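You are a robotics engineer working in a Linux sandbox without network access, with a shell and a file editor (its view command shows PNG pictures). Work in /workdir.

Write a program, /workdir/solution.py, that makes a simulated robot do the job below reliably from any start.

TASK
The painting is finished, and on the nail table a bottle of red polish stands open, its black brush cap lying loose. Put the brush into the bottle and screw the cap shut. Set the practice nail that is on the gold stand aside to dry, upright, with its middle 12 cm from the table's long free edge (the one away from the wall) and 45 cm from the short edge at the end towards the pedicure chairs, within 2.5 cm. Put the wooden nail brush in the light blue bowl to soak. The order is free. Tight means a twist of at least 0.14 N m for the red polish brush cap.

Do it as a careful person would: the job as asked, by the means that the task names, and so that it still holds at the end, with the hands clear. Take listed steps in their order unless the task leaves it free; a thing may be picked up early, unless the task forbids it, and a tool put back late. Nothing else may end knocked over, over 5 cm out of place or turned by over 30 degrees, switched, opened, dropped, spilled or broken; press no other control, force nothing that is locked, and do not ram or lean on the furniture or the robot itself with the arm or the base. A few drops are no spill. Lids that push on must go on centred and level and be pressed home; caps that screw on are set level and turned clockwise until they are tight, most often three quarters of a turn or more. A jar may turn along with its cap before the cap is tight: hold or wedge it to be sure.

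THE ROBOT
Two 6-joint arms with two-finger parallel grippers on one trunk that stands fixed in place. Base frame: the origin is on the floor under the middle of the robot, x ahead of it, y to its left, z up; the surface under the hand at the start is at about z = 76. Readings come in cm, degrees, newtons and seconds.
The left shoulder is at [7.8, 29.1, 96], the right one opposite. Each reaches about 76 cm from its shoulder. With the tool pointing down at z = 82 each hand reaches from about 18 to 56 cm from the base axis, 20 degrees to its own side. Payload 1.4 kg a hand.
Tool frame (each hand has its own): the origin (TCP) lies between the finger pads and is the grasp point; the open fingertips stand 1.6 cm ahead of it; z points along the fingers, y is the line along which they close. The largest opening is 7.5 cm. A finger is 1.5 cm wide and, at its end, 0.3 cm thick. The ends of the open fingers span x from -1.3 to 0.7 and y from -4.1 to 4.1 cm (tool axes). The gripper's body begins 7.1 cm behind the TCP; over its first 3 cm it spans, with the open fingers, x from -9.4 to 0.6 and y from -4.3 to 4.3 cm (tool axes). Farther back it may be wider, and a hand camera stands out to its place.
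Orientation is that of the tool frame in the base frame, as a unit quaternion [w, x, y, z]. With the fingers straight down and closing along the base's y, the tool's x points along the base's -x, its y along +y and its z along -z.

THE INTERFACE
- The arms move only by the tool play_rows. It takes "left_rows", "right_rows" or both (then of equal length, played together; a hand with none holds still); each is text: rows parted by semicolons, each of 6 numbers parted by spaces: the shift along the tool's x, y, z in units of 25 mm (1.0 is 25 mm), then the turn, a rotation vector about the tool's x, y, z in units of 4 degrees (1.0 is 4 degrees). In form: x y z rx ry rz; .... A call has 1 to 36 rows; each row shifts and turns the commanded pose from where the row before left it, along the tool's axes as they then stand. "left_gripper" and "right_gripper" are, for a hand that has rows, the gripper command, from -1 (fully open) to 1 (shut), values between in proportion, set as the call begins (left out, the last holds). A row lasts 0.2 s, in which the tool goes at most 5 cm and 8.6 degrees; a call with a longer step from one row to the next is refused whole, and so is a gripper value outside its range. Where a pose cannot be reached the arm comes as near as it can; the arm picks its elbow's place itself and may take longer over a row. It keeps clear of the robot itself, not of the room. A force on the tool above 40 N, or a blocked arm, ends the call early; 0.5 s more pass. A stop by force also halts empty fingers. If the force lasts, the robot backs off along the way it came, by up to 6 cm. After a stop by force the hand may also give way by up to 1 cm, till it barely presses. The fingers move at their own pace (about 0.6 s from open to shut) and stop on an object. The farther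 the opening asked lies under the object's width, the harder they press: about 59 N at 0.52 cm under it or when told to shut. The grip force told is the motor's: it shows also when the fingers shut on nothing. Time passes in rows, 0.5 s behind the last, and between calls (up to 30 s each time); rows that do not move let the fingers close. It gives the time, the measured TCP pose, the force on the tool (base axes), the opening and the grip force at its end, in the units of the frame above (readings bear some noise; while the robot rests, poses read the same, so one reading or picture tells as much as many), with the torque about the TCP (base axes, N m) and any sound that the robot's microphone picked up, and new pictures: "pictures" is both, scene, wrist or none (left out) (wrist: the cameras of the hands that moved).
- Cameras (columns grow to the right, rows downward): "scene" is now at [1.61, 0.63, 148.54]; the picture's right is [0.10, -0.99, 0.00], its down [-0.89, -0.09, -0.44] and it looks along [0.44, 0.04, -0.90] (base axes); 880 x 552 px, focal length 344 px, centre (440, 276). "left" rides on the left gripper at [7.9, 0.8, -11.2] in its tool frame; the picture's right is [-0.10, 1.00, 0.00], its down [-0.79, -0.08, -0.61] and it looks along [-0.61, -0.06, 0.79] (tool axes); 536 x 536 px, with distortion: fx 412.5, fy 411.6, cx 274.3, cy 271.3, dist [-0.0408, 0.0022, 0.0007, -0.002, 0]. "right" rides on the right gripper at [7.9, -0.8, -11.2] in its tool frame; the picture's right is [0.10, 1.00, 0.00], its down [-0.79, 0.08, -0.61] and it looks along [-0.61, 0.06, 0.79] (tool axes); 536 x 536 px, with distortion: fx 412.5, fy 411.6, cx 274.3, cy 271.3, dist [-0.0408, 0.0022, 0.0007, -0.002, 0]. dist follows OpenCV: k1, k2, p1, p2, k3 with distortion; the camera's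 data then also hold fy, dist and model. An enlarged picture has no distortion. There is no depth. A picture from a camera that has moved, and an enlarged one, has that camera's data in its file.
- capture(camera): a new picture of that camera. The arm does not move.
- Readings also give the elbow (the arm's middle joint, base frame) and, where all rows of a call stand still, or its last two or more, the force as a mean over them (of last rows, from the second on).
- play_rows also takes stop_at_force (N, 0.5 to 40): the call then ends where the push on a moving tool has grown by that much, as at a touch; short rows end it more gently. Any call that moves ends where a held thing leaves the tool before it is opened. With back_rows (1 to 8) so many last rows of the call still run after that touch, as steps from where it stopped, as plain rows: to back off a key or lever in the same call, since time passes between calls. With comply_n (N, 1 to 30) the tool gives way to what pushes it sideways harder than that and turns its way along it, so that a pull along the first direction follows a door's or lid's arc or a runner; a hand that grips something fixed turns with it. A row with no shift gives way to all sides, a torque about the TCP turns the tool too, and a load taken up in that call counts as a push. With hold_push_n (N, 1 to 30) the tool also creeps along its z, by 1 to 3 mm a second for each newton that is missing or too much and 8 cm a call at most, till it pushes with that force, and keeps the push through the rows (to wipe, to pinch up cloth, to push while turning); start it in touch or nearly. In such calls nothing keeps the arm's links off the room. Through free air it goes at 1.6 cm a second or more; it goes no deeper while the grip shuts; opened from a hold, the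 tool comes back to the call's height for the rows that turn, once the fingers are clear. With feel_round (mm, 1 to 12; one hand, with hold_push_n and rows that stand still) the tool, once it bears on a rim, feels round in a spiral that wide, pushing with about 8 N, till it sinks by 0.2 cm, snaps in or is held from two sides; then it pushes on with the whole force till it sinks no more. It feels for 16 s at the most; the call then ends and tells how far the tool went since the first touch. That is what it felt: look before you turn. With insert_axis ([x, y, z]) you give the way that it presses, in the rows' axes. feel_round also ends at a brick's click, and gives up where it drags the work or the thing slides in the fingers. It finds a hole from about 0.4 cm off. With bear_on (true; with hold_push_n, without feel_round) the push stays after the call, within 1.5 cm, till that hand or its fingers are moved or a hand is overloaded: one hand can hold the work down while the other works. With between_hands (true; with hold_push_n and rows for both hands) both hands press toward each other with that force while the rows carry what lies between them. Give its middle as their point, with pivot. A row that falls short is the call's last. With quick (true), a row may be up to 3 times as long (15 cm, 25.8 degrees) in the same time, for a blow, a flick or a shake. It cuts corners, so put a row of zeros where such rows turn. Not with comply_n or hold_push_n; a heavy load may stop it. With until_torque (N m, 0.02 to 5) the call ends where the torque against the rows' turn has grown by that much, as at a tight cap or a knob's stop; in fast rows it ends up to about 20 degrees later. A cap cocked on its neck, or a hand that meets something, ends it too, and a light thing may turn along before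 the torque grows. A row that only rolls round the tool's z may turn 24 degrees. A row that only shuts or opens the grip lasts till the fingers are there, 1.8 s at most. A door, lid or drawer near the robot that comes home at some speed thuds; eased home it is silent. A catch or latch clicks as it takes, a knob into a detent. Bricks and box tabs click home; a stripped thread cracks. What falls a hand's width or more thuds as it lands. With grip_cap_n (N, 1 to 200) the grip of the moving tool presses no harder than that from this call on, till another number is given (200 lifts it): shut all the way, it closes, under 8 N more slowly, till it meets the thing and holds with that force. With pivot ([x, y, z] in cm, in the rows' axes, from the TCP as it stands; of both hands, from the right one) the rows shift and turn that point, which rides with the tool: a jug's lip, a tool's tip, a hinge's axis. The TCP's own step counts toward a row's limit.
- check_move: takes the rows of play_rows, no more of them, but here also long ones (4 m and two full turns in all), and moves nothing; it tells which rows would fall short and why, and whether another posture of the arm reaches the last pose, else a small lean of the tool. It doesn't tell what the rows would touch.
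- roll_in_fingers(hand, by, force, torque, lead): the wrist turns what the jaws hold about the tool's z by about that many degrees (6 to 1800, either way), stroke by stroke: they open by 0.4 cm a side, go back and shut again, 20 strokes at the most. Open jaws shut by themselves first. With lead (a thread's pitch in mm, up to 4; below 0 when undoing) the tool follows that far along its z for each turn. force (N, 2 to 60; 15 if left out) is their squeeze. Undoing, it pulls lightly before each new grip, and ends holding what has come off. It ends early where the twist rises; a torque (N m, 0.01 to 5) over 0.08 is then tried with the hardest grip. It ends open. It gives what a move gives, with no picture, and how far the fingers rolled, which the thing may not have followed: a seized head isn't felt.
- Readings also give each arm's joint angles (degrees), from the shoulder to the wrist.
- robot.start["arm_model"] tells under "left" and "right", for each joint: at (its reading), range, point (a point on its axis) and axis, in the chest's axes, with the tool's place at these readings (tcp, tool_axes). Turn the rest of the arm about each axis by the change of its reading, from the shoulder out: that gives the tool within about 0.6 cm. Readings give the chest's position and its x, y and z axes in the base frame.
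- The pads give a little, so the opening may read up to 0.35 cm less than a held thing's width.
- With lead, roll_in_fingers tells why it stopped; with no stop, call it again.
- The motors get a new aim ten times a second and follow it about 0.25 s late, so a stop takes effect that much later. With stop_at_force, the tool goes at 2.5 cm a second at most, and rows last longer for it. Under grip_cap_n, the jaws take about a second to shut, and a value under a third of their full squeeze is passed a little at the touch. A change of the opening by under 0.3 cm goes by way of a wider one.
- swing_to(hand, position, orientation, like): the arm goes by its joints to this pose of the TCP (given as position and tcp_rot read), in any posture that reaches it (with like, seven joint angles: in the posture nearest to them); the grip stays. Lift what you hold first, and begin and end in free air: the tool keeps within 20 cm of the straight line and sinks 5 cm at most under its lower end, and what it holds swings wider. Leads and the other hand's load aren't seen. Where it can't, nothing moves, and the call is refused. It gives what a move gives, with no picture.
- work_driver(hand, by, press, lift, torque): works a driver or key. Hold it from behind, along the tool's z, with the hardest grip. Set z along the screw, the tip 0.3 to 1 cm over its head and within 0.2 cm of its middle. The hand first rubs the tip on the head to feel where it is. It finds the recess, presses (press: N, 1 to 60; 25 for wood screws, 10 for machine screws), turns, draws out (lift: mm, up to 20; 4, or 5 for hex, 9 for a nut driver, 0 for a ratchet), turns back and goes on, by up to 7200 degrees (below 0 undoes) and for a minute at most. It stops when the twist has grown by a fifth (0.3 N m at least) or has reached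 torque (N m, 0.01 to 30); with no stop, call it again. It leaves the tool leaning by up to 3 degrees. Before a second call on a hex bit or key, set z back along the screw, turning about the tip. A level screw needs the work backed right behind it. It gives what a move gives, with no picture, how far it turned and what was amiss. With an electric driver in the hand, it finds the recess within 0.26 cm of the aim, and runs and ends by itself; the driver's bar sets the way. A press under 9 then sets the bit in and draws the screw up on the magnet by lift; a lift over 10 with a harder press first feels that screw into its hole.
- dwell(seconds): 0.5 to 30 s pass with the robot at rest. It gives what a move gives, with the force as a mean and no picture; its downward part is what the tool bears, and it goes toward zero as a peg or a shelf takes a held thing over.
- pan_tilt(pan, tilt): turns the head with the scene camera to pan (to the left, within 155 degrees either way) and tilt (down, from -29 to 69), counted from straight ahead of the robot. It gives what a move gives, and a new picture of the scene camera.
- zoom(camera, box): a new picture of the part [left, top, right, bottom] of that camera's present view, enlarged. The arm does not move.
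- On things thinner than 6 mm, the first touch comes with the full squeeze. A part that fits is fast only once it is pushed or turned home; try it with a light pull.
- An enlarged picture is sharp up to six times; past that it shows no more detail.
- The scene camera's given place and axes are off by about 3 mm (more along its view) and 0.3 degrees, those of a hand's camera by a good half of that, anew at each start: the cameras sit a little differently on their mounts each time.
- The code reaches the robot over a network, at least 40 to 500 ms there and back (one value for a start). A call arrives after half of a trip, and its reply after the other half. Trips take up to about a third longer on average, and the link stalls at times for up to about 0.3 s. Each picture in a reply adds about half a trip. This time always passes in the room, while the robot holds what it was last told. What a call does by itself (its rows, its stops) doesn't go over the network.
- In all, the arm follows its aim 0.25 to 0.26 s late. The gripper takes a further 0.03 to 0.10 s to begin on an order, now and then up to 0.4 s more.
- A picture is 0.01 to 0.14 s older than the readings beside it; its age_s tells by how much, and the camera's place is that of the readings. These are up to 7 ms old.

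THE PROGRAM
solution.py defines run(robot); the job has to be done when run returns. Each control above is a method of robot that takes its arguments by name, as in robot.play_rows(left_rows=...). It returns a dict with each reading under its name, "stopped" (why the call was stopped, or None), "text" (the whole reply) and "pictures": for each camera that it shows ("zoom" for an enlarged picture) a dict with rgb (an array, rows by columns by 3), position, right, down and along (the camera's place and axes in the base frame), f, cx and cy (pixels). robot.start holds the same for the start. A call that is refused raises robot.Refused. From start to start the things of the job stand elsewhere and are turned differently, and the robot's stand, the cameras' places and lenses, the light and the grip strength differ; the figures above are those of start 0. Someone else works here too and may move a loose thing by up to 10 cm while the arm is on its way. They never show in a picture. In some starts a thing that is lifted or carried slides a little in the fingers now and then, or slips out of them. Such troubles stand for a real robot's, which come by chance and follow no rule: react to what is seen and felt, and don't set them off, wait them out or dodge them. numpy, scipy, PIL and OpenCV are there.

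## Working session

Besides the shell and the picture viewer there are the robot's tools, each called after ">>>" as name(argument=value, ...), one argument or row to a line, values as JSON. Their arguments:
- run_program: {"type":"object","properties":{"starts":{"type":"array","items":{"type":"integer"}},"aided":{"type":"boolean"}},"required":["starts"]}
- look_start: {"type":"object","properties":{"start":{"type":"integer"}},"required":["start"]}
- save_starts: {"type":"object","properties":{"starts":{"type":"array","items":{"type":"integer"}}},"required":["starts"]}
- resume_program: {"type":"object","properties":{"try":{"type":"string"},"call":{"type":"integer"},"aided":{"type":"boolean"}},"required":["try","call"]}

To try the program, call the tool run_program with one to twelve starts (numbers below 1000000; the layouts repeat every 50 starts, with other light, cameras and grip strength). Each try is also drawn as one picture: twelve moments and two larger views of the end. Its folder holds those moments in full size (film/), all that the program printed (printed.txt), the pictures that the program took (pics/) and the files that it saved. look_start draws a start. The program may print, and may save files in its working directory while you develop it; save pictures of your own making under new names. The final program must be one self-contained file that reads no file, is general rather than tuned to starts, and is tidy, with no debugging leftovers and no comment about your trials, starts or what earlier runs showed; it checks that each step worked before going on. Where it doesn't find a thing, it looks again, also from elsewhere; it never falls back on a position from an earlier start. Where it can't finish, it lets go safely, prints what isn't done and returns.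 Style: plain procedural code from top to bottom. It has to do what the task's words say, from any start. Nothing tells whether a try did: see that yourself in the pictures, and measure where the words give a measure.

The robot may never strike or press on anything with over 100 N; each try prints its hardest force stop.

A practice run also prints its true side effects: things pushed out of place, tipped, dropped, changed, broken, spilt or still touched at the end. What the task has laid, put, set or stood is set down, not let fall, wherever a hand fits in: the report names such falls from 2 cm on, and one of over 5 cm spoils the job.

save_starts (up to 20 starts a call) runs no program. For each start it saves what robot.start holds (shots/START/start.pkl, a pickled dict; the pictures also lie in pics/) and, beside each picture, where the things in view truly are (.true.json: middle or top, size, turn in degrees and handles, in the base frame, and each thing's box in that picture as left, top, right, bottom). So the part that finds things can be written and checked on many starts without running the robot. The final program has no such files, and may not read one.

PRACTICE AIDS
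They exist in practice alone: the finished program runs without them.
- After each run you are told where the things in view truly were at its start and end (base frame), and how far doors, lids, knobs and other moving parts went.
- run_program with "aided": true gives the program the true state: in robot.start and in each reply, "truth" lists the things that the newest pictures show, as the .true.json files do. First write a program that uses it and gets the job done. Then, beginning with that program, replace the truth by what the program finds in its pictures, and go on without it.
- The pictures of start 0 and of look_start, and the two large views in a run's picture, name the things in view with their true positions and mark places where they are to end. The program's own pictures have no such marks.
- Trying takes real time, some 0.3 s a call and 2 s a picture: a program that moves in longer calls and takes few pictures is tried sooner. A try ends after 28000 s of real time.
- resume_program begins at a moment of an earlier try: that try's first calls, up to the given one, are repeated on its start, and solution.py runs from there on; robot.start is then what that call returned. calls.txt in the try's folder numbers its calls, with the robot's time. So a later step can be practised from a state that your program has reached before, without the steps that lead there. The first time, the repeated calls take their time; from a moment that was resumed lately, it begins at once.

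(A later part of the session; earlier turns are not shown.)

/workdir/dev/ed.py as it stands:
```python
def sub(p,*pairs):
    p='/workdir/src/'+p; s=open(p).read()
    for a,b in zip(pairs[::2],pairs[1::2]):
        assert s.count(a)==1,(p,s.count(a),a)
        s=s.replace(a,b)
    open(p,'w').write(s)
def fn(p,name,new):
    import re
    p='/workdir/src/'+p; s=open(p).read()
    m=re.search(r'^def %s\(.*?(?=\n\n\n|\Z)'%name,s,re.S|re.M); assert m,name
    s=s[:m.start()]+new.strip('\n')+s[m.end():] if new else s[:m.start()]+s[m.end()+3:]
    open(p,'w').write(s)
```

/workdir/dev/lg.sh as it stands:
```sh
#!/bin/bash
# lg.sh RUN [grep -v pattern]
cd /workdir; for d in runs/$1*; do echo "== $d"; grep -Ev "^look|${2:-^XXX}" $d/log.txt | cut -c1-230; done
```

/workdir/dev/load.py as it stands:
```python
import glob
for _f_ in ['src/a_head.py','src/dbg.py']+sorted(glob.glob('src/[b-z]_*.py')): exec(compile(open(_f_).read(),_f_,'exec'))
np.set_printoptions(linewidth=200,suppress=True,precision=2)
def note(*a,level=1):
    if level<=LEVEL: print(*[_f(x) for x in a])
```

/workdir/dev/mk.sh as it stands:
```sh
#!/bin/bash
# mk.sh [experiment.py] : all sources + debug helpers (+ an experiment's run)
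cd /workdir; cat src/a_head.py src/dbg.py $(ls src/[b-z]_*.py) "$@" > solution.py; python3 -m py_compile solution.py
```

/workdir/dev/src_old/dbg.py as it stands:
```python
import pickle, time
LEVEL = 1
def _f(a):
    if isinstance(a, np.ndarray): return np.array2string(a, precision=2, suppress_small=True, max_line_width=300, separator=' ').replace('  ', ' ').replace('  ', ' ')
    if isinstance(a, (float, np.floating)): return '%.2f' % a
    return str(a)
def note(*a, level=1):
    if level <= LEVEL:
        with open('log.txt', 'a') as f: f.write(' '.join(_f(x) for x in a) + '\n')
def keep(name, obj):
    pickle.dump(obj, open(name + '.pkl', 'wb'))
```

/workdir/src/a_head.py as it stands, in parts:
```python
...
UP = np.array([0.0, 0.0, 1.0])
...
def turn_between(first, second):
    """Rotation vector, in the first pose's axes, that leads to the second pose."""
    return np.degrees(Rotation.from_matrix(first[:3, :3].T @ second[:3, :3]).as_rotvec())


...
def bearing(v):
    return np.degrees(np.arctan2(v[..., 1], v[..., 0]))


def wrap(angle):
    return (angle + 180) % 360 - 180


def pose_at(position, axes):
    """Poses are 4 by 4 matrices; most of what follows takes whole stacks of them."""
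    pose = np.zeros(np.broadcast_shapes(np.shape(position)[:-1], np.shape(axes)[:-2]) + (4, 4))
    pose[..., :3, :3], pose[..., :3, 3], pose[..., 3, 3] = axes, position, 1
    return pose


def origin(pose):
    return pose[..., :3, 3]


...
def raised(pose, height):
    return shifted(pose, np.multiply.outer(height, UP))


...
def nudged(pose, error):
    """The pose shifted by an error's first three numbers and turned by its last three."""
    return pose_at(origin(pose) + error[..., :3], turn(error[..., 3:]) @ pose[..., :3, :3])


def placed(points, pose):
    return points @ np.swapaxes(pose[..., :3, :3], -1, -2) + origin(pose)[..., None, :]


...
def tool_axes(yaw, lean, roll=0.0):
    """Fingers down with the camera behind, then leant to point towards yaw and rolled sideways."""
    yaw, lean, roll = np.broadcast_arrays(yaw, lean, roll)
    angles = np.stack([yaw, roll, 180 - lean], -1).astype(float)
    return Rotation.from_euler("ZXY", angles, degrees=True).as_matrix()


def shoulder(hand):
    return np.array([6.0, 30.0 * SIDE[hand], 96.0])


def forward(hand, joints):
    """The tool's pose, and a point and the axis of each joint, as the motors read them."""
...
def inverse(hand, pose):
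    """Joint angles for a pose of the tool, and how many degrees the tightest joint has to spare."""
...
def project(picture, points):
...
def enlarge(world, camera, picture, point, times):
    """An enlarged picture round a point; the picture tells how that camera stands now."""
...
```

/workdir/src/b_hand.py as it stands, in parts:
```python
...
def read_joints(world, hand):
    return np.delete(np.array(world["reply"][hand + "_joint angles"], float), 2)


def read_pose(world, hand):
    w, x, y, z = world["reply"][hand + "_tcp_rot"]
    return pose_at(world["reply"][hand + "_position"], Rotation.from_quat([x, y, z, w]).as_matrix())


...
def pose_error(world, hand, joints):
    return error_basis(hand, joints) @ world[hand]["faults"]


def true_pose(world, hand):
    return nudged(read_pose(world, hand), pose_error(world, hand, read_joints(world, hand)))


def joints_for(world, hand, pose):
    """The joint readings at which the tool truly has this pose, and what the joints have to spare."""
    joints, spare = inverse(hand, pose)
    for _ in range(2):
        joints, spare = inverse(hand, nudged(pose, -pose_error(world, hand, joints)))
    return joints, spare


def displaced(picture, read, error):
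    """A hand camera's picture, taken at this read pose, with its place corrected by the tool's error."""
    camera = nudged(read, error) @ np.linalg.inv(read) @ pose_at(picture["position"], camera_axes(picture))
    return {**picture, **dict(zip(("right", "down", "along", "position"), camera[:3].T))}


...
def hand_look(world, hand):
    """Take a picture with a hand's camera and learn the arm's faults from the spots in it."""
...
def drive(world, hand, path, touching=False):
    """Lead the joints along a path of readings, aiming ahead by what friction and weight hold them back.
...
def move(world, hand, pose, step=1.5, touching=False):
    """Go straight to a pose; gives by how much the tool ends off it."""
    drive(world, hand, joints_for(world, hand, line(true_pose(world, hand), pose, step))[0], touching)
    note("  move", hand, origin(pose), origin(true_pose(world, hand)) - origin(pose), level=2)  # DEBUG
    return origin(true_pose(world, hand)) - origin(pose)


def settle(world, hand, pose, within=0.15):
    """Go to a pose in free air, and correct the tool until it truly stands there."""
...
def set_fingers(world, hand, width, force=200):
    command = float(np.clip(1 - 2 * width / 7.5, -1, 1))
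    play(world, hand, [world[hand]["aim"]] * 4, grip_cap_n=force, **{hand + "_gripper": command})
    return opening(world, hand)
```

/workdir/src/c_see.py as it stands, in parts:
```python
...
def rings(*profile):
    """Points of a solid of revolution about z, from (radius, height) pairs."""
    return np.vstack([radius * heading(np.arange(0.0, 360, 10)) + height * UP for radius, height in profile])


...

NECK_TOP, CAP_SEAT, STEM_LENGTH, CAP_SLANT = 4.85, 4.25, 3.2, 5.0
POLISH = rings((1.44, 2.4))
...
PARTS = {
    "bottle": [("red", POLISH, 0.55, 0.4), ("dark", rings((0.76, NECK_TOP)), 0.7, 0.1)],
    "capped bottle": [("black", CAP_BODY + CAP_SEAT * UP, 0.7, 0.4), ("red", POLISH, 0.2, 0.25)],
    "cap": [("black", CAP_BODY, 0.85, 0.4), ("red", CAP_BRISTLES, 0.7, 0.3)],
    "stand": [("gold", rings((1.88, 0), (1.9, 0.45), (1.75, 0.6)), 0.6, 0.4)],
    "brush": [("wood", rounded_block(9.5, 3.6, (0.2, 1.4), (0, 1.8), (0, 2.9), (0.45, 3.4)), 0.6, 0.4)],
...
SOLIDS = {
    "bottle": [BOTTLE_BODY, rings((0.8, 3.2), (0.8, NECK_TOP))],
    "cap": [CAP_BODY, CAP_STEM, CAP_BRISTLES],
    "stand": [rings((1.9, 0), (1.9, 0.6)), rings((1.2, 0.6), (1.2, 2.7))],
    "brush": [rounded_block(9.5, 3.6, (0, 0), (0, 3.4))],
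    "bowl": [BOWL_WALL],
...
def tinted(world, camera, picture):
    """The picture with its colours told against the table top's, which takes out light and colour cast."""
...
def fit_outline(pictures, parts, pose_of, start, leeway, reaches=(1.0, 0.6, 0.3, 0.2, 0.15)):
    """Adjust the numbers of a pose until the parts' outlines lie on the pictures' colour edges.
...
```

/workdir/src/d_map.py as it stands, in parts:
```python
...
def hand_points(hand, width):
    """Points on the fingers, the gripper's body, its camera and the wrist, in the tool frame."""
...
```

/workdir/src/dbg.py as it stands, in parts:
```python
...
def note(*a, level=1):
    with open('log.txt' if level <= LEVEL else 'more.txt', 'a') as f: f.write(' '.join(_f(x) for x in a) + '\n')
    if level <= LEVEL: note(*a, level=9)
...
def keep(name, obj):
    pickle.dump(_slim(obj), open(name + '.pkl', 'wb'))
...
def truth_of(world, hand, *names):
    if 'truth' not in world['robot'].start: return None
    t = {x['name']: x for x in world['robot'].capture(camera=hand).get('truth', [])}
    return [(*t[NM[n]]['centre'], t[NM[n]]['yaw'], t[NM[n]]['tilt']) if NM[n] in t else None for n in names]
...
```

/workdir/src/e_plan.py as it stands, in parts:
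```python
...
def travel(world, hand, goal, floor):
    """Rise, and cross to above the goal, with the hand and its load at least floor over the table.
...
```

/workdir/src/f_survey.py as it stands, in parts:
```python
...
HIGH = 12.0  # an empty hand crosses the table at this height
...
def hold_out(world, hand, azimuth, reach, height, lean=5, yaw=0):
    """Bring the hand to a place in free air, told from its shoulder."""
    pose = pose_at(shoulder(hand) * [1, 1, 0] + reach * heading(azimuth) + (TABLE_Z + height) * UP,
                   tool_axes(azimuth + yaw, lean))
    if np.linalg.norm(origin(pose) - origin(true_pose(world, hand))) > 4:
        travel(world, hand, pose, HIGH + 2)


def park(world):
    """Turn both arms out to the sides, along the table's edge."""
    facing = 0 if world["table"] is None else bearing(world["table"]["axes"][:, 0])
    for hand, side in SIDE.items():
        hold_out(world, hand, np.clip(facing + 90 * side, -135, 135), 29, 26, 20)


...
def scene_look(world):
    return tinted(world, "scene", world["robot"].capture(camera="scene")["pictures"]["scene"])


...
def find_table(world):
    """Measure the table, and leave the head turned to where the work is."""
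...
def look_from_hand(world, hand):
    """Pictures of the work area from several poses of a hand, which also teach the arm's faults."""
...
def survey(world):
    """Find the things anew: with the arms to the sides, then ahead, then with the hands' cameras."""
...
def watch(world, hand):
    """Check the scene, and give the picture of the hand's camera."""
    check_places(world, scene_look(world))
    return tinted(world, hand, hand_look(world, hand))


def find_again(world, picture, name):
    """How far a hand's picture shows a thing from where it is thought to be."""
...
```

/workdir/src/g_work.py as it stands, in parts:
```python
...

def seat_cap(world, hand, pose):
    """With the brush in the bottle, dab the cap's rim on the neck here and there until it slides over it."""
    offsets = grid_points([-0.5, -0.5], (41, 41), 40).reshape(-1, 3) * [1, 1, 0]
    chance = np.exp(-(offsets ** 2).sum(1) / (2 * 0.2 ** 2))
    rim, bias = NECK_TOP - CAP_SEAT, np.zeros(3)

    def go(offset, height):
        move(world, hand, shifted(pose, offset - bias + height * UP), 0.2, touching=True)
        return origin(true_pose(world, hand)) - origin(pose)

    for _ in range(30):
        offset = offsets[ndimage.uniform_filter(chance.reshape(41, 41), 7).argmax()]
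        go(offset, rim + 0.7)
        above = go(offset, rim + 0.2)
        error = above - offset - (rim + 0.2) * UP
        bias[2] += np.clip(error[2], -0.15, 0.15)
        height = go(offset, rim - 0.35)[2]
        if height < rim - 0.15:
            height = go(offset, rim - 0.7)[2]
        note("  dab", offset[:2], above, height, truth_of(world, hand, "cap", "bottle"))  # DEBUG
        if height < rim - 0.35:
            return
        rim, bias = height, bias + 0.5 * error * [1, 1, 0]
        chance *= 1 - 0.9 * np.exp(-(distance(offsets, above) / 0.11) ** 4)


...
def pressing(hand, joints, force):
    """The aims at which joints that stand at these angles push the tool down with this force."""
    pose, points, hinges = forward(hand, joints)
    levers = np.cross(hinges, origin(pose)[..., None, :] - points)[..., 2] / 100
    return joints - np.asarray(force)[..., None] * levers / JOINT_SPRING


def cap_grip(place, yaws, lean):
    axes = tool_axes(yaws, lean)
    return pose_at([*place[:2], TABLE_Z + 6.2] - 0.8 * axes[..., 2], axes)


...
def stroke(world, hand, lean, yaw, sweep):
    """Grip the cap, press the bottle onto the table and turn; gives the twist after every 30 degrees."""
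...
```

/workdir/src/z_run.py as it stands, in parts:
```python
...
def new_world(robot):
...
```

```bash
cd /workdir && python3 - <<'E'
exec(open('/workdir/dev/ed.py').read())
sub('c_see.py','4.85, 4.25, 3.2','4.9, 4.35, 3.2','CAP_BODY + CAP_SEAT * UP','CAP_BODY + 4.2 * UP','rings((0.76, NECK_TOP))','rings((0.76, 4.85))')
sub('g_work.py','if height < rim - 0.35:','if height < rim - 0.25:','if height < rim - 0.15:','if height < rim - 0.1:','''    try:
        seat_cap(world, hand, pose)''','''    move(world, hand, raised(pose, 1.6), 0.25, touching=True)  # DEBUG
    p = hand_look(world, hand); read, error = read_pose(world, hand), pose_error(world, hand, read_joints(world, hand))  # DEBUG
    keep("low%d" % world["reply"]["time_s"], ({**tinted(world, hand, displaced(enlarge(world, hand, p, origin(seat), 1.6), read, error)), "spots": p["spots"]}, true_pose(world, hand), world[hand]["load"]["pose"], seat, truth_of(world, hand, "cap", "bottle")))  # DEBUG
    try:
        seat_cap(world, hand, pose)''')
E
cat > dev/e8.py <<'E'


def state(world, h, tag, start):
    R=[world['robot'].dwell(seconds=0.5) for _ in range(10)]
    W=np.array([r[h+'_contact_force']+r[h+'_ft_torque'] for r in R]); o = truth_of(world, h, 'bottle', 'cap')
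    note(' ',PRESS,W.mean(0).round(3).tolist(),W.std(0)[5],world[h]['aim']-read_joints(world,h),o[0][3:],'rel',wrap(o[1][3] - o[0][3]))
def screw_cap(world, hand, lean, yaw, sweep):
    global PRESS
    things = world["things"]
    pose = cap_grip(things["capped bottle"], yaw, lean)
    travel(world, hand, pose, HIGH)
    set_fingers(world, hand, 4.5)
    find_again(world, watch(world, hand), "capped bottle")
    settle(world, hand, raised(pose, 3.5), 0.4)
    for PRESS in (35,35,20,20,28,35,35,38,40):
        move(world, hand, pose)
        things["capped bottle"] += find_again(world, tinted(world, hand, hand_look(world, hand)), "capped bottle")
        pose = cap_grip(things["capped bottle"], yaw, lean)
        settle(world, hand, pose, 0.1)
        stroke(world, hand, lean, yaw, sweep)
        way_back = cap_grip(things["capped bottle"], yaw + np.arange(-sweep, 1, 7.5), lean)
        drive(world, hand, joints_for(world, hand, way_back)[0])
    raise SystemExit
E
dev/mk.sh dev/e8.py
```

```text
(no output)
```

>>> run_program(
  starts=[28],
  aided=true,
)

```text
start 28: the program ran to its end; ended at 4296 s after 3220 calls; force stops 4, the hardest at 43 N; side effects: polish red tipped; polish red was pushed out of place; picture: runs/027_start28/film.png
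truly, at the start (base frame, cm): red polish middle [33.9, -6.3, 78.4], turned 85.0 degrees; practice nail on the gold stand middle [55.9, -21.6, 77.3], turned -172.0 degrees; nail table top [60.5, -12.5, 76.0], turned 0.0 degrees; nail brush middle [63.1, -3.1, 77.7], turned -10.0 degrees; soak bowl middle [40.2, -39.6, 78.8], turned -28.0 degrees; red polish brush cap middle [40.3, -15.1, 77.1], turned 0.0 degrees; practice nail on the grey stand middle [54.7, -28.5, 77.3], turned 0.0 degrees; pink polish brush cap middle [55.0, -5.0, 80.2], turned -90.0 degrees; coral polish brush cap middle [61.0, -12.0, 80.2], turned -70.0 degrees; practice nail on the black stand middle [55.9, -36.0, 77.3], turned 0.0 degrees; pink polish middle [55.0, -5.0, 78.4], turned -90.0 degrees; coral polish middle [61.0, -12.0, 78.4], turned -70.0 degrees; practice nail on the green stand middle [65.0, -25.0, 77.3], turned 0.0 degrees; practice nail on the blue stand middle [67.0, -34.0, 77.3], turned 0.0 degrees
truly, at the end (base frame, cm): red polish middle [60.9, -7.7, 77.6], turned 103.0 degrees; practice nail on the gold stand middle [35.2, 15.3, 77.3], turned 163.0 degrees; nail table top [60.5, -12.5, 76.0], turned 0.0 degrees; nail brush middle [40.7, -39.5, 79.3], turned 14.0 degrees; soak bowl middle [40.2, -39.6, 78.8], turned -28.0 degrees
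truly, parts that move: nail lamp key slides from 0 (shut) to 2 (open) mm: -0 at the start, -0 to -0 on the way, -0 at the end; sanitiser spray trigger turns from 0 (shut) to 20 (open) degrees: -0 at the start, -0 to -0 on the way, -0 at the end; massage lotion pump slides from 0 (shut) to 13 (open) mm: -0 at the start, -0 to -0 on the way, -0 at the end
Setback: the brush does not go into the neck.
Setback: the cap is not where it was seen.
Setback: the right arm stopped short (stopped in row 3 (right hand): the force on the tool passed its limit at 41 N (the readings are from after the stop); the commanded pose is now the measured one).
Setback: the right arm stopped short (stopped in row 2 (right hand): the force on the tool passed its limit at 42 N (the readings are from after the stop); the commanded pose is now the measured one).
Setback: the right arm stopped short (stopped in row 2 (right hand): the force on the tool passed its limit at 43 N (the readings are from after the stop); the commanded pose is now the measured one).
Setback: the right arm stopped short (stopped in row 3 (right hand): the force on the tool passed its limit at 42 N (the readings are from after the stop); the commanded pose is now the measured one).
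Setback: the right arm stopped short (out of reach).
Setback: the bottle is not found.
Setback: the bottle is not found.
Setback: the bottle is not found.
Setback: the bottle is not found.
Setback: the fingers do not get down round the brush.
Not done: screwing the red polish shut.
```

```bash
cd /workdir && dev/lg.sh 027 "again|survey" | head -70
```

```text
== runs/027_start28
 direct cap right [180. -33. 0.] 4.68
 grip cap 2.06 [0.24 0.08 0.12]
  travel right [(3.0, 0), (3.0, 4), (3.0, 8), (3.0, 12)]
 in hand [-0.17 -0.1 0.12 -0.1 -1.46 0.31] [0.59 0.92] tilt 94.01 [(40.3, -15.1, 80.0, 0.0, 95)]
  travel right [(6.9, 0), (6.9, 4), (6.9, 8), (8.9, 12)]
 hover 5 [(33.7, -6.4, 84.5, 174.0, 6), (33.9, -6.3, 78.4, 85.0, 0)]
  lower [0.41 0.38 0.69] [(34.2, -6.0, 84.0, 174.0, 5), (34.0, -6.3, 78.5, 85.0, 2)]
SETBACK 103.10 the brush does not go into the neck
  travel right [(8.0, 0), (8.0, 4), (8.0, 8), (8.0, 12)]
  travel right [(8.0, 0), (8.0, 4), (8.0, 8), (8.0, 12)]
 down [-0.05 -0.02 0.36]
 direct cap right [180. -33. 0.] 3.64
SETBACK 154.50 the cap is not where it was seen
 direct cap right [180. -33. 0.] 3.64
 grip cap 2.07 [0. 0.05 0.11]
  travel right [(3.0, 0), (3.0, 4), (3.0, 8), (3.0, 12)]
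 in hand [-0.05 0.06 0.17 -0.21 -1.32 0.34] [0.67 0.88] tilt 94.36 [(39.8, 5.1, 79.8, -119.0, 95)]
  travel right [(6.9, 0), (6.9, 4), (6.9, 8), (6.4, 12)]
 hover 6 [(34.0, -6.3, 84.4, -166.0, 1), (33.9, -6.3, 78.4, 85.0, 0)]
  lower [0.04 -0.01 -0.03] [(33.9, -6.3, 83.3, -166.0, 1), (33.9, -6.3, 78.4, 85.0, 0)]
  dab [0. 0.] [-0.06 0.05 0.71] 0.16 [(33.8, -6.3, 80.6, -166.0, 1), (33.8, -6.3, 78.5, 85.0, 1)]
strokes 4.08 right 0 70.00 120
  35 [-0.77, -0.09, 31.71, -0.001, -0.054, 0.014] 0.02 [0.2 8.16 4.15 -7.76 -4.45 0.36] (85.0, 0) rel 109.00
  35 [-1.32, -0.7, 35.12, 0.089, -0.037, 0.036] 0.02 [-0.13 8.84 4.39 -10.46 -0.51 0.63] (84.0, 0) rel 80.00
  35 [0.1, 0.58, 32.49, 0.022, 0.033, 0.026] 0.01 [-0.04 8.1 4. -8.68 3.25 0.74] (84.0, 0) rel 50.00
  35 [0.83, 0.57, 32.08, 0.066, -0.03, 0.031] 0.03 [-0.02 7.71 4.81 -6.53 6.21 0.75] (83.0, 0) rel 21.00
  35 [0.71, 1.11, 31.06, 0.101, -0.122, 0.006] 0.02 [-0.02 7.52 5.35 -2.69 7.71 0.78] (83.0, 0) rel -9.00
  35 [-0.85, -1.01, 31.68, 0.041, -0.22, 0.011] 0.03 [0.39 7.9 4.79 -8.17 -4.96 0.17] (83.0, 0) rel -9.00
  35 [-1.35, -0.27, 34.75, 0.004, -0.121, 0.022] 0.02 [-0.05 8.52 4.68 -10.79 -0.88 0.55] (83.0, 0) rel -39.00
  35 [0.45, 1.31, 32.21, -0.036, 0.001, 0.011] 0.01 [-0.17 7.7 4.58 -9.22 2.67 0.76] (82.0, 0) rel -68.00
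  35 [0.29, 0.73, 31.68, 0.04, -0.046, 0.018] 0.01 [-0.05 7.29 5.2 -6.89 5.82 0.77] (82.0, 0) rel -98.00
  35 [1.32, 1.49, 31.84, 0.065, -0.056, 0.017] 0.02 [-0.04 7.5 5.34 -2.55 7.51 0.79] (81.0, 0) rel -127.00
  20 [-1.38, -1.23, 20.46, 0.045, -0.077, -0.008] 0.03 [0.06 5.09 3.05 -4.47 -2.99 0.] (81.0, 0) rel -127.00
  20 [-2.45, -1.4, 19.97, 0.055, -0.076, 0.066] 0.03 [-0.17 4.89 2.84 -5.48 -0.97 0.46] (81.0, 0) rel -157.00
  20 [-0.35, -0.08, 16.88, -0.043, 0.034, 0.044] 0.02 [-0. 3.91 2.7 -4.56 1.45 0.64] (80.0, 0) rel 174.00
  20 [1.84, 1.61, 17.12, 0.003, 0.041, 0.058] 0.02 [0. 3.63 3.22 -3.22 3.11 0.65] (80.0, 0) rel 144.00
  20 [1.38, 1.42, 17.32, 0.006, 0.007, 0.078] 0.02 [-0.1 3.85 2.99 -0.62 3.88 1.23] (69.0, 0) rel 126.00
  20 [-1.62, -2.03, 20.55, 0.068, 0.036, -0.009] 0.02 [0.26 5.05 2.99 -4.54 -2.95 0.27] (69.0, 1) rel 126.00
  20 [-1.14, -0.35, 20.68, 0.072, 0.015, 0.066] 0.02 [-0.16 4.95 2.7 -6.04 -0.3 1.04] (39.0, 0) rel 126.00
  20 [0.2, 0.36, 17.92, 0.072, 0.047, 0.058] 0.03 [-0.21 4. 2.75 -5.52 2.12 1.21] (11.0, 0) rel 124.00
  20 [0.52, 1.79, 17.83, 0.061, -0.006, 0.062] 0.03 [-0.32 4.03 2.63 -3.66 4.58 1.31] (-19.0, 0) rel 124.00
  20 [-0.51, 1.92, 17.6, 0.099, -0.037, 0.07] 0.02 [-0.43 3.97 2.87 -0.83 5.86 1.28] (-49.0, 0) rel 124.00
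  28 [-0.23, -0.96, 28.18, 0.06, 0.014, 0.027] 0.02 [0.27 7.05 3.43 -6.25 -3.68 0.44] (-51.0, 0) rel 124.00
  28 [-0.57, -0.44, 28.6, 0.037, -0.025, 0.067] 0.02 [-0.24 6.86 3.56 -8.5 -0.62 1.52] (-75.0, 0) rel 119.00
  28 [0.59, 0.83, 26.26, -0.001, 0.037, 0.057] 0.02 [-0.11 6.11 3.6 -6.75 2.32 1.5] (-104.0, 0) rel 118.00
  28 [0.73, 1.05, 25.6, 0.002, -0.03, 0.053] 0.02 [-0.12 5.92 3.63 -4.32 5.11 1.62] (-134.0, 0) rel 118.00
  28 [-0.09, 1.14, 25.31, 0.033, -0.051, 0.067] 0.02 [-0.22 5.75 4.19 -0.92 6.23 1.42] (-164.0, 0) rel 118.00
  35 [-0.21, 0.08, 33.02, -0.013, -0.157, 0.029] 0.02 [0.26 8.24 4.32 -7.51 -4.52 0.24] (-164.0, 1) rel 118.00
  35 [-0.99, 0.69, 34.92, -0.149, -0.061, 0.064] 0.02 [-0.27 8.45 4.48 -9.36 -1.32 1.57] (169.0, 1) rel 115.00
  35 [1.4, 0.82, 31.98, -0.094, 0.066, 0.049] 0.01 [-0.04 7.42 4.83 -7.82 1.71 1.86] (139.0, 1) rel 115.00
  35 [1.54, 1.34, 32.39, -0.093, 0.079, 0.026] 0.02 [0.15 7.31 5.31 -5.33 4.13 1.69] (109.0, 1) rel 114.00
  35 [1.69, 0.15, 32.73, -0.05, 0.084, 0.028] 0.01 [0.35 7.63 5.16 -1.37 5.06 1.58] (81.0, 1) rel 112.00
  35 [-0.78, -1.18, 32.19, 0.047, -0.039, 0.026] 0.02 [0.27 7.75 4.35 -7.9 -4.52 0.55] (80.0, 0) rel 113.00
  35 [-1.55, -0.98, 34.48, 0.103, -0.011, 0.066] 0.02 [-0.2 8.36 4.41 -10.78 -0.83 1.8] (51.0, 0) rel 113.00
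  35 [-0.63, -0.26, 31.4, 0.037, -0.015, 0.052] 0.02 [-0.05 7.29 4.56 -9.23 3.21 1.97] (21.0, 0) rel 112.00
  35 [0.4, 1.11, 31.57, 0.086, -0.048, 0.031] 0.01 [-0.15 7.28 4.76 -6.34 6.05 1.95] (-8.0, 0) rel 111.00
  35 [0.3, 1.74, 31.56, 0.07, -0.089, 0.041] 0.01 [-0.05 7.09 5.24 -2.23 7.91 2.07] (-38.0, 0) rel 111.00
  38 [0.5, 0.92, 35.35, 0.006, -0.111, 0.016] 0.02 [0.17 8.66 4.76 -7.97 -5.1 0.38] (-39.0, 0) rel 112.00
STOP right stopped in row 3 (right hand): the force on the tool passed its limit at 41 N (the readings are from after the stop); the commanded pose is now the measured one [] [45.1 36. 92.4 54.3 92.4 -23.7]
SETBACK 859.20 the right arm stopped short (stopped in row 3 (right hand): the force on the tool passed its limit at 41 N (the readings are from after the stop); the commanded pose is now the measured one)
strokes 4.08 right 0 71.97 120
  35 [1.39, 1.04, 32.82, 0.033, 0.03, 0.051] 0.02 [-0.06 7.75 4.62 -8.29 -4.6 0.08] (-65.0, 0) rel 108.00
  35 [-0.37, -0.47, 34.27, 0.058, -0.005, 0.066] 0.01 [-0.3 8.26 4.43 -11.48 -0.5 1.65] (-95.0, 0) rel 109.00
  35 [1.12, 1.09, 32.66, 0.099, 0.01, 0.042] 0.03 [-0.41 7.44 4.7 -9.87 3.04 1.84] (-125.0, 0) rel 109.00
  35 [0.77, 1.27, 32.8, 0.127, -0.067, 0.038] 0.02 [-0.49 7.42 4.9 -7.16 6.32 1.53] (-155.0, 0) rel 109.00
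  35 [0.86, 1.41, 32.66, 0.076, -0.097, 0.029] 0.02 [-0.26 7.28 5.42 -2.89 8.35 1.86] (176.0, 0) rel 108.00
  35 [-0.13, -0.04, 32.66, 0.005, -0.194, 0.021] 0.02 [0.03 7.93 4.45 -8. -4.6 0.26] (175.0, 1) rel 109.00
  35 [-1.85, -0.86, 34.16, -0.066, -0.096, 0.071] 0.02 [-0.37 8.54 4.5 -9.97 -1.03 1.5] (146.0, 0) rel 108.00
  35 [0.89, 0.95, 32.11, -0.103, -0.01, 0.035] 0.02 [-0.28 7.49 4.7 -8.37 2.21 1.69] (116.0, 0) rel 108.00
```

```bash
cd /workdir && grep -v "^look" runs/027_start28/log.txt | grep -B3 -A6 "out of reach" | cut -c1-330 | head -30; grep -v "^look" runs/027_start28/log.txt | grep -B4 -A1 -E "not where|not get down" | cut -c1-250; ls runs/027_start28/*.pkl | head; cat > dev/t_hov.py <<'E'
exec(open('dev/load.py').read())
import sys
ims=[]
for f in sys.argv[1:]:
    picture,tool,held,seat,truth=pickle.load(open(f,'rb'))
    picture['colours']=picture['colours'].astype(np.float32)
    def pose_of(n): return tool@nudged(np.eye(4),n)@held
    numbers, shares = fit_outline([picture], PARTS["cap"], pose_of, np.zeros(6), [0.5, 0.3, 0.5, 2, 8, 2],(1.0, 0.6, 0.3, 0.2, 0.12, 0.08, 0.06))
    print(f,truth, origin(seat), origin(tool@held), picture['spots'], numbers, shares, np.degrees(pose_of(numbers)[:2,2]),np.degrees((tool@held)[:2,2]))
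    im=picture['rgb'][...,::-1].copy()
    for pts,pose in [(p[1],tool@held) for p in PARTS['cap']]+[(p,raised(seat,-CAP_SEAT)) for p in SOLIDS['bottle']]:
        h=cv2.convexHull(np.round((project(picture,placed(pts,pose)))*16).astype(np.int32))
        cv2.polylines(im,[h],True,(0,255,0),1,cv2.LINE_AA,4)
    ims.append(im[::-1,::-1])
while len(ims)%min(len(ims),4): ims.append(0*ims[0])
n=min(len(ims),4); cv2.imwrite('pics/a.png',np.vstack([np.hstack(ims[i:i+n]) for i in range(0,len(ims),n)]))
E
python3 dev/t_hov.py runs/027_start28/hover*.pkl runs/027_start28/low*.pkl
```

```text
  38 [-1.27, -1.58, 37.96, 0.19, -0.008, 0.053] 0.02 [-0.41 8.78 4.7 -12.29 -0.12 1.9] (-173.0, 0) rel 109.00
  38 [-1.47, -1.57, 35.26, 0.131, -0.004, 0.032] 0.02 [-0.43 8.01 4.5 -10.49 4.08 1.8] (157.0, 0) rel 109.00
  38 [-1.22, 0.22, 35.5, 0.233, -0.077, 0.031] 0.02 [-0.62 7.92 4.76 -7.58 7.62 2.11] (127.0, 0) rel 109.00
STOP right None ["right hand out of reach, approached as far as the arm can: row 1 (row 1: the arm would meet the robot's body; short by 0.4 cm and 2.0 degrees)"] [48.1 25.5 111.2 46. 89.9 56.8]
STOP right None ["right hand out of reach, approached as far as the arm can: row 5 (row 5: the arm would meet the robot's body; short by 0.1 cm and 3.0 degrees)"] [47.6 23.5 114.2 44.4 89.9 68.1]
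SETBACK 3511.30 the right arm stopped short (out of reach)
survey | stand [56.2 -21.9 -4.5] 1.09 | brush [63.3 -3.3 169.6] 1.43 | bowl [40.2 -39.7 -1.5] 1.36 | pink bottle [54.8 -5.1 -4.1] 1.45 | coral bottle [60.9 -12.2 0.8] 1.25
SETBACK 3586.80 the bottle is not found
survey | stand [56.2 -21.9 -5.6] 1.07 | brush [63.2 -3.3 169.6] 1.43 | bowl [40.2 -39.7 -1.5] 1.32 | pink bottle [54.9 -5.2 0.3] 1.45 | coral bottle [60.9 -12.2 2.] 1.33
SETBACK 3656.50 the bottle is not found
survey | stand [56.2 -21.9 -5.6] 1.09 | brush [63.3 -3.3 169.6] 1.43 | bowl [40.2 -39.7 -0.9] 1.32 | pink bottle [54.8 -5.2 0.5] 1.48 | coral bottle [60.9 -12.2 -1.4] 1.25
SETBACK 3725.40 the bottle is not found
survey | bottle [34. -6.5 4.6] 1.43 | cap [40.2 5. -27.9] 1.18 | stand [56.2 -21.9 -7.5] 1.07 | brush [63.3 -3.3 169.6] 1.43 | bowl [40.2 -39.8 -3.5] 1.41 | pink bottle [54.9 -5.2 -4.5] 1.41 | coral bottle [60.9 -12.2 -0.3] 1.29
 direct cap right [180. -33. 0.] 3.64
  again cap [0.03 0.04 -0.41] 0.77 10
  again cap [0.14 0.26 -5.85] 0.24 9
SETBACK 154.50 the cap is not where it was seen
survey | bottle [34. -6.5 4.4] 1.43 | cap [40.2 5. -27.9] 1.18 | stand [56.2 -21.9 -12.2] 1.09 | brush [63.3 -3.3 169.6] 1.43 | bowl [40.2 -39.7 0.5] 1.32 | pink bottle [54.8 -5.1 1.8] 1.48 | coral bottle [60.9 -12.2 -0.3] 1.25
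--
plan brush 16.25 17.00 [8.37 8.75] [inf 3.97]
 direct brush right [15. 40. 0.] 16.25
  again brush [0.1 0.1 0.36] 1.02 5
  again brush [-0.08 -0.41 -6.13] 0.81 0
SETBACK 3884.60 the fingers do not get down round the brush
survey | stand [56.2 -21.9 -6.7] 1.07 | brush [63.2 -3.3 169.7] 1.43 | bowl [40.2 -39.7 -1.4] 1.27 | pink bottle [54.8 -5.1 -0.1] 1.48 | coral bottle [60.8 -12.4 -3.2] 1.17
runs/027_start28/cap193.pkl
runs/027_start28/cap83.pkl
runs/027_start28/hover204.pkl
runs/027_start28/hover96.pkl
runs/027_start28/low212.pkl
runs/027_start28/world065.pkl
runs/027_start28/world132.pkl
runs/027_start28/world1519.pkl
runs/027_start28/world166.pkl
runs/027_start28/world2189.pkl
runs/027_start28/hover204.pkl [(34.0, -6.3, 84.8, -166.0, 1), (33.9, -6.3, 78.4, 85.0, 0)] [34.03 -6.48 80.35] [34.1  -6.47 84.79] 6 [ 0.08 -0.02  0.12 -0.09 -0.98  0.19] [[0.28 0.81]] [ 0.12 -0.94] [-0.16  0.01]
runs/027_start28/hover96.pkl [(33.7, -6.5, 84.7, 174.0, 6), (33.9, -6.3, 78.4, 85.0, 0)] [34.02 -6.48 80.35] [34.01 -6.61 84.69] 5 [ 0.16  0.14  0.03 -0.23  0.54  0.25] [[0.36 0.89]] [0.16 0.42] [-0.14 -0.13]
runs/027_start28/low212.pkl [(33.9, -6.3, 82.0, -166.0, 2), (33.9, -6.3, 78.4, 85.0, 0)] [34.03 -6.48 80.35] [34.07 -6.52 82.04] 3 [ 0.18  0.    0.02 -0.12  0.02  0.22] [[0.44 0.78]] [0.41 0.19] [0.16 0.15]
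```

View /workdir/pics/a.png

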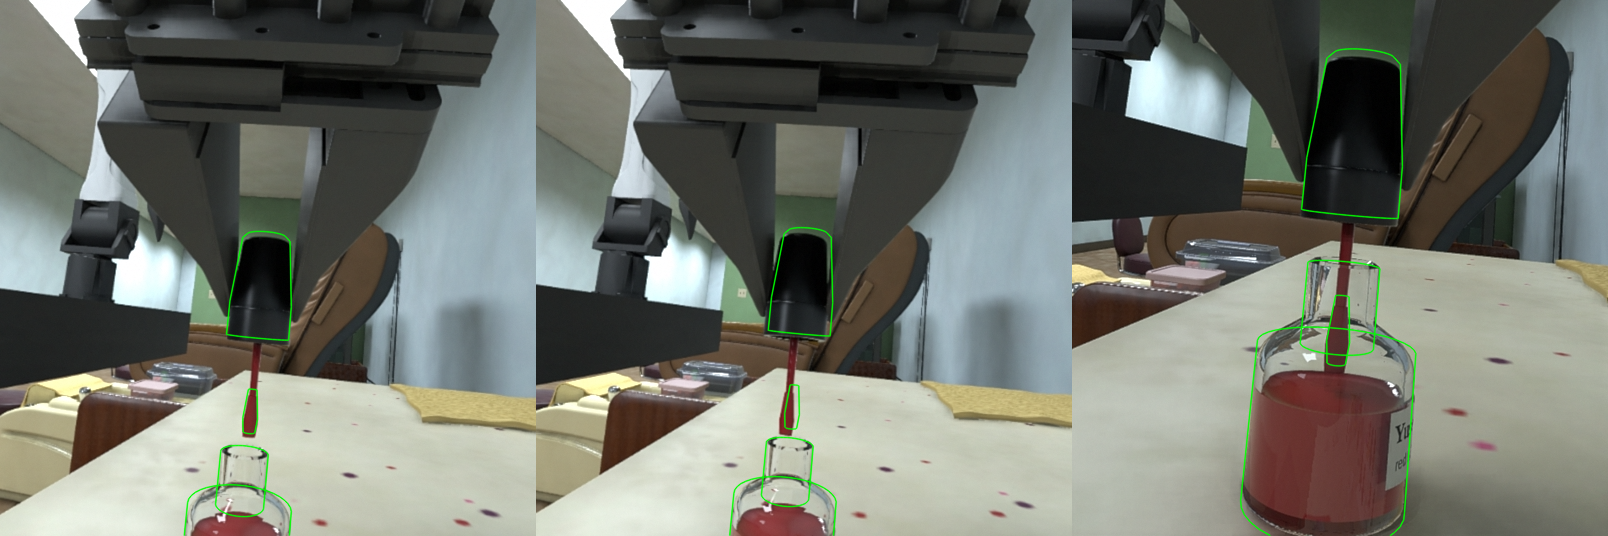

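```bash
cd /workdir && cat > dev/e7.py <<'E'


def rows_for(hand,aims):
    poses = forward(hand, np.array(aims))[0]
    return ";".join(" ".join("%.5f"%v for v in np.r_[(origin(b)-origin(a))@a[:3,:3]/2.5,turn_between(a,b)/4]) for a,b in zip(poses,poses[1:]))
def run(robot):
    world=new_world(robot); hand='right'
    park(world)
    for x in (28,30,32,34):
      for lean in (0,20):
        place=np.array([x,-6,76.]); az=bearing(place-shoulder(hand))
        aims=pressing(hand,inverse(hand,cap_grip(place,az+np.arange(75,-91,-15),lean))[0],35)
        r=robot.check_move(right_rows=rows_for(hand,[world[hand]['aim'],inverse(hand,raised(cap_grip(place,az,lean),10))[0],*aims]))
        print(x,lean,[k for k in r] if x==28 else '',r['text'][:420])
        P=placed(hand_points(hand,2),forward(hand,aims)[0]); print('   ',P[...,0].min(1).round(0),origin(forward(hand,aims)[0])[-2].round())
    hold_out(world,hand,0,35,20,10); q=world[hand]['aim'].copy()
    r=robot.play_rows(right_rows=';'.join(['0 0 -1.9 0 0 0']*6)); print(r['text'].split('\n')[0],[l for l in r['text'].split('\n') if 'reach' in l])
    world['reply']=r=robot.play_rows(right_rows=';'.join(['0 0 1.9 0 0 0']*6)); print([l for l in r['text'].split('\n') if 'reach' in l])
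    print(q-read_joints(world,hand))
E
dev/mk.sh dev/e7.py
```

```text
(no output)
```

>>> run_program(
  starts=[28],
  aided=true,
)

```text
start 28: the program ran to its end; ended at 18 s after 13 calls; force stops 0; side effects: soak bowl is still touched; picture: runs/028_start28/film.png
truly, at the start (base frame, cm): red polish middle [33.9, -6.3, 78.4], turned 85.0 degrees; practice nail on the gold stand middle [55.9, -21.6, 77.3], turned -172.0 degrees; nail table top [60.5, -12.5, 76.0], turned 0.0 degrees; nail brush middle [63.1, -3.1, 77.7], turned -10.0 degrees; soak bowl middle [40.2, -39.6, 78.8], turned -28.0 degrees; red polish brush cap middle [40.3, -15.1, 77.1], turned 0.0 degrees; practice nail on the grey stand middle [54.7, -28.5, 77.3], turned 0.0 degrees; pink polish brush cap middle [55.0, -5.0, 80.2], turned -90.0 degrees; coral polish brush cap middle [61.0, -12.0, 80.2], turned -70.0 degrees; practice nail on the black stand middle [55.9, -36.0, 77.3], turned 0.0 degrees; pink polish middle [55.0, -5.0, 78.4], turned -90.0 degrees; coral polish middle [61.0, -12.0, 78.4], turned -70.0 degrees; practice nail on the green stand middle [65.0, -25.0, 77.3], turned 0.0 degrees; practice nail on the blue stand middle [67.0, -34.0, 77.3], turned 0.0 degrees
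truly, at the end (base frame, cm): red polish middle [33.9, -6.3, 78.4], turned 85.0 degrees; practice nail on the gold stand middle [55.9, -21.6, 77.3], turned -172.0 degrees; nail table top [60.5, -12.5, 76.0], turned 0.0 degrees; nail brush middle [63.1, -3.1, 77.7], turned -10.0 degrees; soak bowl middle [39.8, -40.2, 78.8], turned -31.0 degrees; practice nail on the grey stand middle [54.7, -28.5, 77.3], turned 0.0 degrees; practice nail on the black stand middle [55.9, -36.0, 77.3], turned 0.0 degrees; red polish brush cap middle [40.3, -15.1, 77.1], turned 0.0 degrees; practice nail on the green stand middle [65.0, -25.0, 77.3], turned 0.0 degrees; practice nail on the blue stand middle [67.0, -34.0, 77.3], turned 0.0 degrees; coral polish middle [61.0, -12.0, 78.4], turned -70.0 degrees; coral polish brush cap middle [61.0, -12.0, 80.2], turned -70.0 degrees; pink polish middle [55.0, -5.0, 78.4], turned -90.0 degrees; pink polish brush cap middle [55.0, -5.0, 80.2], turned -90.0 degrees; black emery board middle [76.0, -23.0, 76.2], turned 84.0 degrees; remover dish middle [77.0, -44.0, 77.7], turned 0.0 degrees
28 0 ['stopped', 'text', 'right hand would fall short', 'truth', 'pictures'] right hand would fall short: row 2, 3 (row 2: the arm would meet the robot's body; short by 2.1 cm and 9.0 degrees; another posture of the arm reaches the last pose)
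    [16. 19. 21. 22. 22. 20. 19. 18. 17. 17. 17. 17.] [ 26. -11.  77.]
28 20 ['stopped', 'text', 'right hand would fall short', 'truth', 'pictures'] right hand would fall short: row 6, 7, 8, 9, 10, 11, 12, 13 (row 6: the arm would meet the robot's body; short by 0.5 cm and 15.0 degrees; no clear posture reaches the last pose from here; it does with the tool turned by [-1.0, 14.0, -5.0] degrees about the base axes)
    [18. 19. 19. 18. 17. 14. 12. 10. 10. 10. 11. 13.] [ 23. -11.  78.]
30 0  every row is in reach
    [19. 21. 24. 24. 24. 22. 20. 20. 19. 19. 19. 19.] [ 28. -11.  77.]
30 20  right hand would fall short: row 12, 13 (row 12: the arm would meet the robot's body; short by 0.9 cm and 13.0 degrees; another posture of the arm reaches the last pose)
    [20. 21. 21. 20. 18. 15. 13. 12. 12. 12. 13. 16.] [ 24. -10.  77.]
32 0  every row is in reach
    [21. 23. 25. 26. 25. 24. 22. 21. 21. 21. 21. 21.] [ 30. -11.  76.]
32 20  right hand would fall short: row 11, 12, 13 (row 11: the arm would meet the robot's body; short by 0.3 cm and 4.0 degrees; another posture of the arm reaches the last pose)
    [22. 23. 23. 22. 19. 17. 15. 14. 14. 14. 15. 18.] [ 26. -10.  77.]
34 0  every row is in reach
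    [23. 25. 27. 28. 27. 25. 24. 23. 23. 22. 23. 23.] [ 31. -11.  76.]
34 20  every row is in reach
    [24. 25. 24. 23. 21. 18. 17. 16. 16. 16. 17. 20.] [ 28. -10.  76.]
time_s: 16.2 ['right hand out of reach, approached as far as the arm can: row 3 (row 3: joint 4 at its end (1 is at the shoulder); short by 4.5 cm and 0.0 degrees)']
[]
[-2.80000000e-01 -1.82156855e+01 -1.50014989e+01  3.55971844e+01
  6.70000000e-01  1.00000000e-02]
```

```bash
cd /workdir && grep -v "part" runs/027_start28/more.txt | grep -B22 "not get down" | cut -c1-200 | grep -v bare
```

```text
look right 13 5 37.19 [0.11 -0.06 0.11 0.04 -0.09 -0.08] [-0.02 -0.44 -0.14 1.62 -0.03 -0.13]
   drive right [1. 1. -0.63 -1. 1. -1.] [-0.13 -0.25 1.32 -0.86 -0.08 -0.25] [0.05 0.43 -0.99 0.63 0.25 -0.08] [0.05 0.71 0.51 0.08 0.38 0.1]
  move right [63.25 -3.27 82.8] [0.01 0.23 0.34]
look right 6 5 36.11 [0.11 0.01 0.01 0.08 -0.06 -0.03] [0.09 -0.5 -0.18 1.66 -0.07 -0.1]
  again brush [0.1 0.1 0.36] 1.02 5
   drive right [0.47 1. 1. -1. 0.82 -1.] [0.05 0.77 -0.65 1.18 -0.02 0.17] [-0.02 0.28 -0.57 0.21 0.2 -0.23] [0.03 0.63 0.38 0.29 0.36 0.18]
  move right [63.25 -3.27 79.5] [0.35 0.11 0.63]
   drive right [0.7 1. -1. 1. 0.51 0.8] [-0.08 -0.02 0.83 0.17 -0.13 -0.22] [0.01 0.7 -0.96 0.63 0.19 -0.12] [0.03 0.84 0.18 0.08 0.35 0.12]
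  move right [63.25 -3.27 79.5] [0.32 0.24 0.56]
   drive right [-0.14 1. 1. 1. -0.85 -1.] [-0.08 0.02 0.56 0.4 -0.04 0.08] [-0.04 0.69 -0.54 0.74 0.11 -0.26] [0.03 0.84 0.09 0.13 0.33 0.07]
  move right [63.25 -3.27 79.5] [0.33 0.24 0.53]
   drive right [-1. 1. 1. 1. -1. -0.18] [0.01 0.13 -0.17 1.31 -0.04 0.08] [-0.09 0.7 -0.2 0.97 0.09 -0.21] [0.03 0.84 0.26 0.25 0.34 0.05]
  move right [63.25 -3.27 79.5] [0.4 0.22 0.29]
  again brush [-0.08 -0.41 -6.13] 0.81 0
   drive right [-0.73 1. 1. -1. -0.64 0.82] [0.03 0.59 -0.1 2.28 -0.03 0.1] [-0.08 0.78 -0.3 1.39 0.07 -0.16] [0.03 0.88 0.21 0.46 0.36 0.05]
  move right [63.25 -3.27 78.1] [0.86 0.42 1.02]
SETBACK 3884.60 the fingers do not get down round the brush
```

```bash
cd /workdir && cat > dev/e7.py <<'E'


def run(robot):
    world=new_world(robot); find_table(world); survey(world); look_from_hand(world,'right'); hand='right'
    ims=[]
    for yaw,lean,roll in ((90,0,-60),(90,40,-60),(0,-50,0),(0,75,0)):
        pose=pose_at([42,-8,98],tool_axes(yaw,lean,roll)); q,sp=joints_for(world,hand,pose); note(q,sp)
        if sp<2: pose=pose_at([42,-8,98],tool_axes(yaw,lean,-roll)); q,sp=joints_for(world,hand,pose); note(q,sp)
        drive(world,hand,np.linspace(read_joints(world,hand),q,25))
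        v=scene_look(world); t=true_pose(world,hand); z=enlarge(world,'scene',v,origin(t)-9*t[:3,2],2.0)
        im=(255*(z['rgb'][...,::-1]/255)**0.55).astype(np.uint8).copy()
        for p in project(z,placed(hand_points(hand,7.5),t)): cv2.circle(im,(int(p[0]),int(p[1])),1,(0,255,0),-1)
        ims.append(im)
    cv2.imwrite('hand.png',np.vstack([np.hstack(ims[:2]),np.hstack(ims[2:])]))
E
dev/mk.sh dev/e7.py
```

```text
(no output)
```

>>> run_program(
  starts=[28],
  aided=true,
)

```text
start 28: the program ran to its end; ended at 68 s after 34 calls; force stops 0; side effects: none; picture: runs/029_start28/film.png
truly, at the start (base frame, cm): red polish middle [33.9, -6.3, 78.4], turned 85.0 degrees; practice nail on the gold stand middle [55.9, -21.6, 77.3], turned -172.0 degrees; nail table top [60.5, -12.5, 76.0], turned 0.0 degrees; nail brush middle [63.1, -3.1, 77.7], turned -10.0 degrees; soak bowl middle [40.2, -39.6, 78.8], turned -28.0 degrees; red polish brush cap middle [40.3, -15.1, 77.1], turned 0.0 degrees; practice nail on the grey stand middle [54.7, -28.5, 77.3], turned 0.0 degrees; pink polish brush cap middle [55.0, -5.0, 80.2], turned -90.0 degrees; coral polish brush cap middle [61.0, -12.0, 80.2], turned -70.0 degrees; practice nail on the black stand middle [55.9, -36.0, 77.3], turned 0.0 degrees; pink polish middle [55.0, -5.0, 78.4], turned -90.0 degrees; coral polish middle [61.0, -12.0, 78.4], turned -70.0 degrees; practice nail on the green stand middle [65.0, -25.0, 77.3], turned 0.0 degrees; practice nail on the blue stand middle [67.0, -34.0, 77.3], turned 0.0 degrees
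truly, at the end (base frame, cm): red polish middle [33.9, -6.3, 78.4], turned 85.0 degrees; practice nail on the gold stand middle [55.9, -21.6, 77.3], turned -172.0 degrees; nail table top [60.5, -12.5, 76.0], turned 0.0 degrees; nail brush middle [63.1, -3.1, 77.7], turned -10.0 degrees; soak bowl middle [40.2, -39.6, 78.8], turned -28.0 degrees; pink polish brush cap middle [55.0, -5.0, 80.2], turned -90.0 degrees; red polish brush cap middle [40.3, -15.1, 77.1], turned 0.0 degrees; pink polish middle [55.0, -5.0, 78.4], turned -90.0 degrees; coral polish brush cap middle [61.0, -12.0, 80.2], turned -70.0 degrees; coral polish middle [61.0, -12.0, 78.4], turned -70.0 degrees; practice nail on the grey stand middle [54.7, -28.5, 77.3], turned 0.0 degrees; practice nail on the green stand middle [65.0, -25.0, 77.3], turned 0.0 degrees; practice nail on the black stand middle [55.9, -36.0, 77.3], turned 0.0 degrees; nail lamp key middle [71.0, 15.0, 85.9], slid to -0.0 (shut 0.0, open 0.2); white buffer block middle [75.0, -8.0, 77.2], turned 25.0 degrees; practice nail on the blue stand middle [67.0, -34.0, 77.3], turned 0.0 degrees
truly, parts that move: nail lamp key slides from 0 (shut) to 2 (open) mm: -0 at the start, -0 to -0 on the way, -0 at the end
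```

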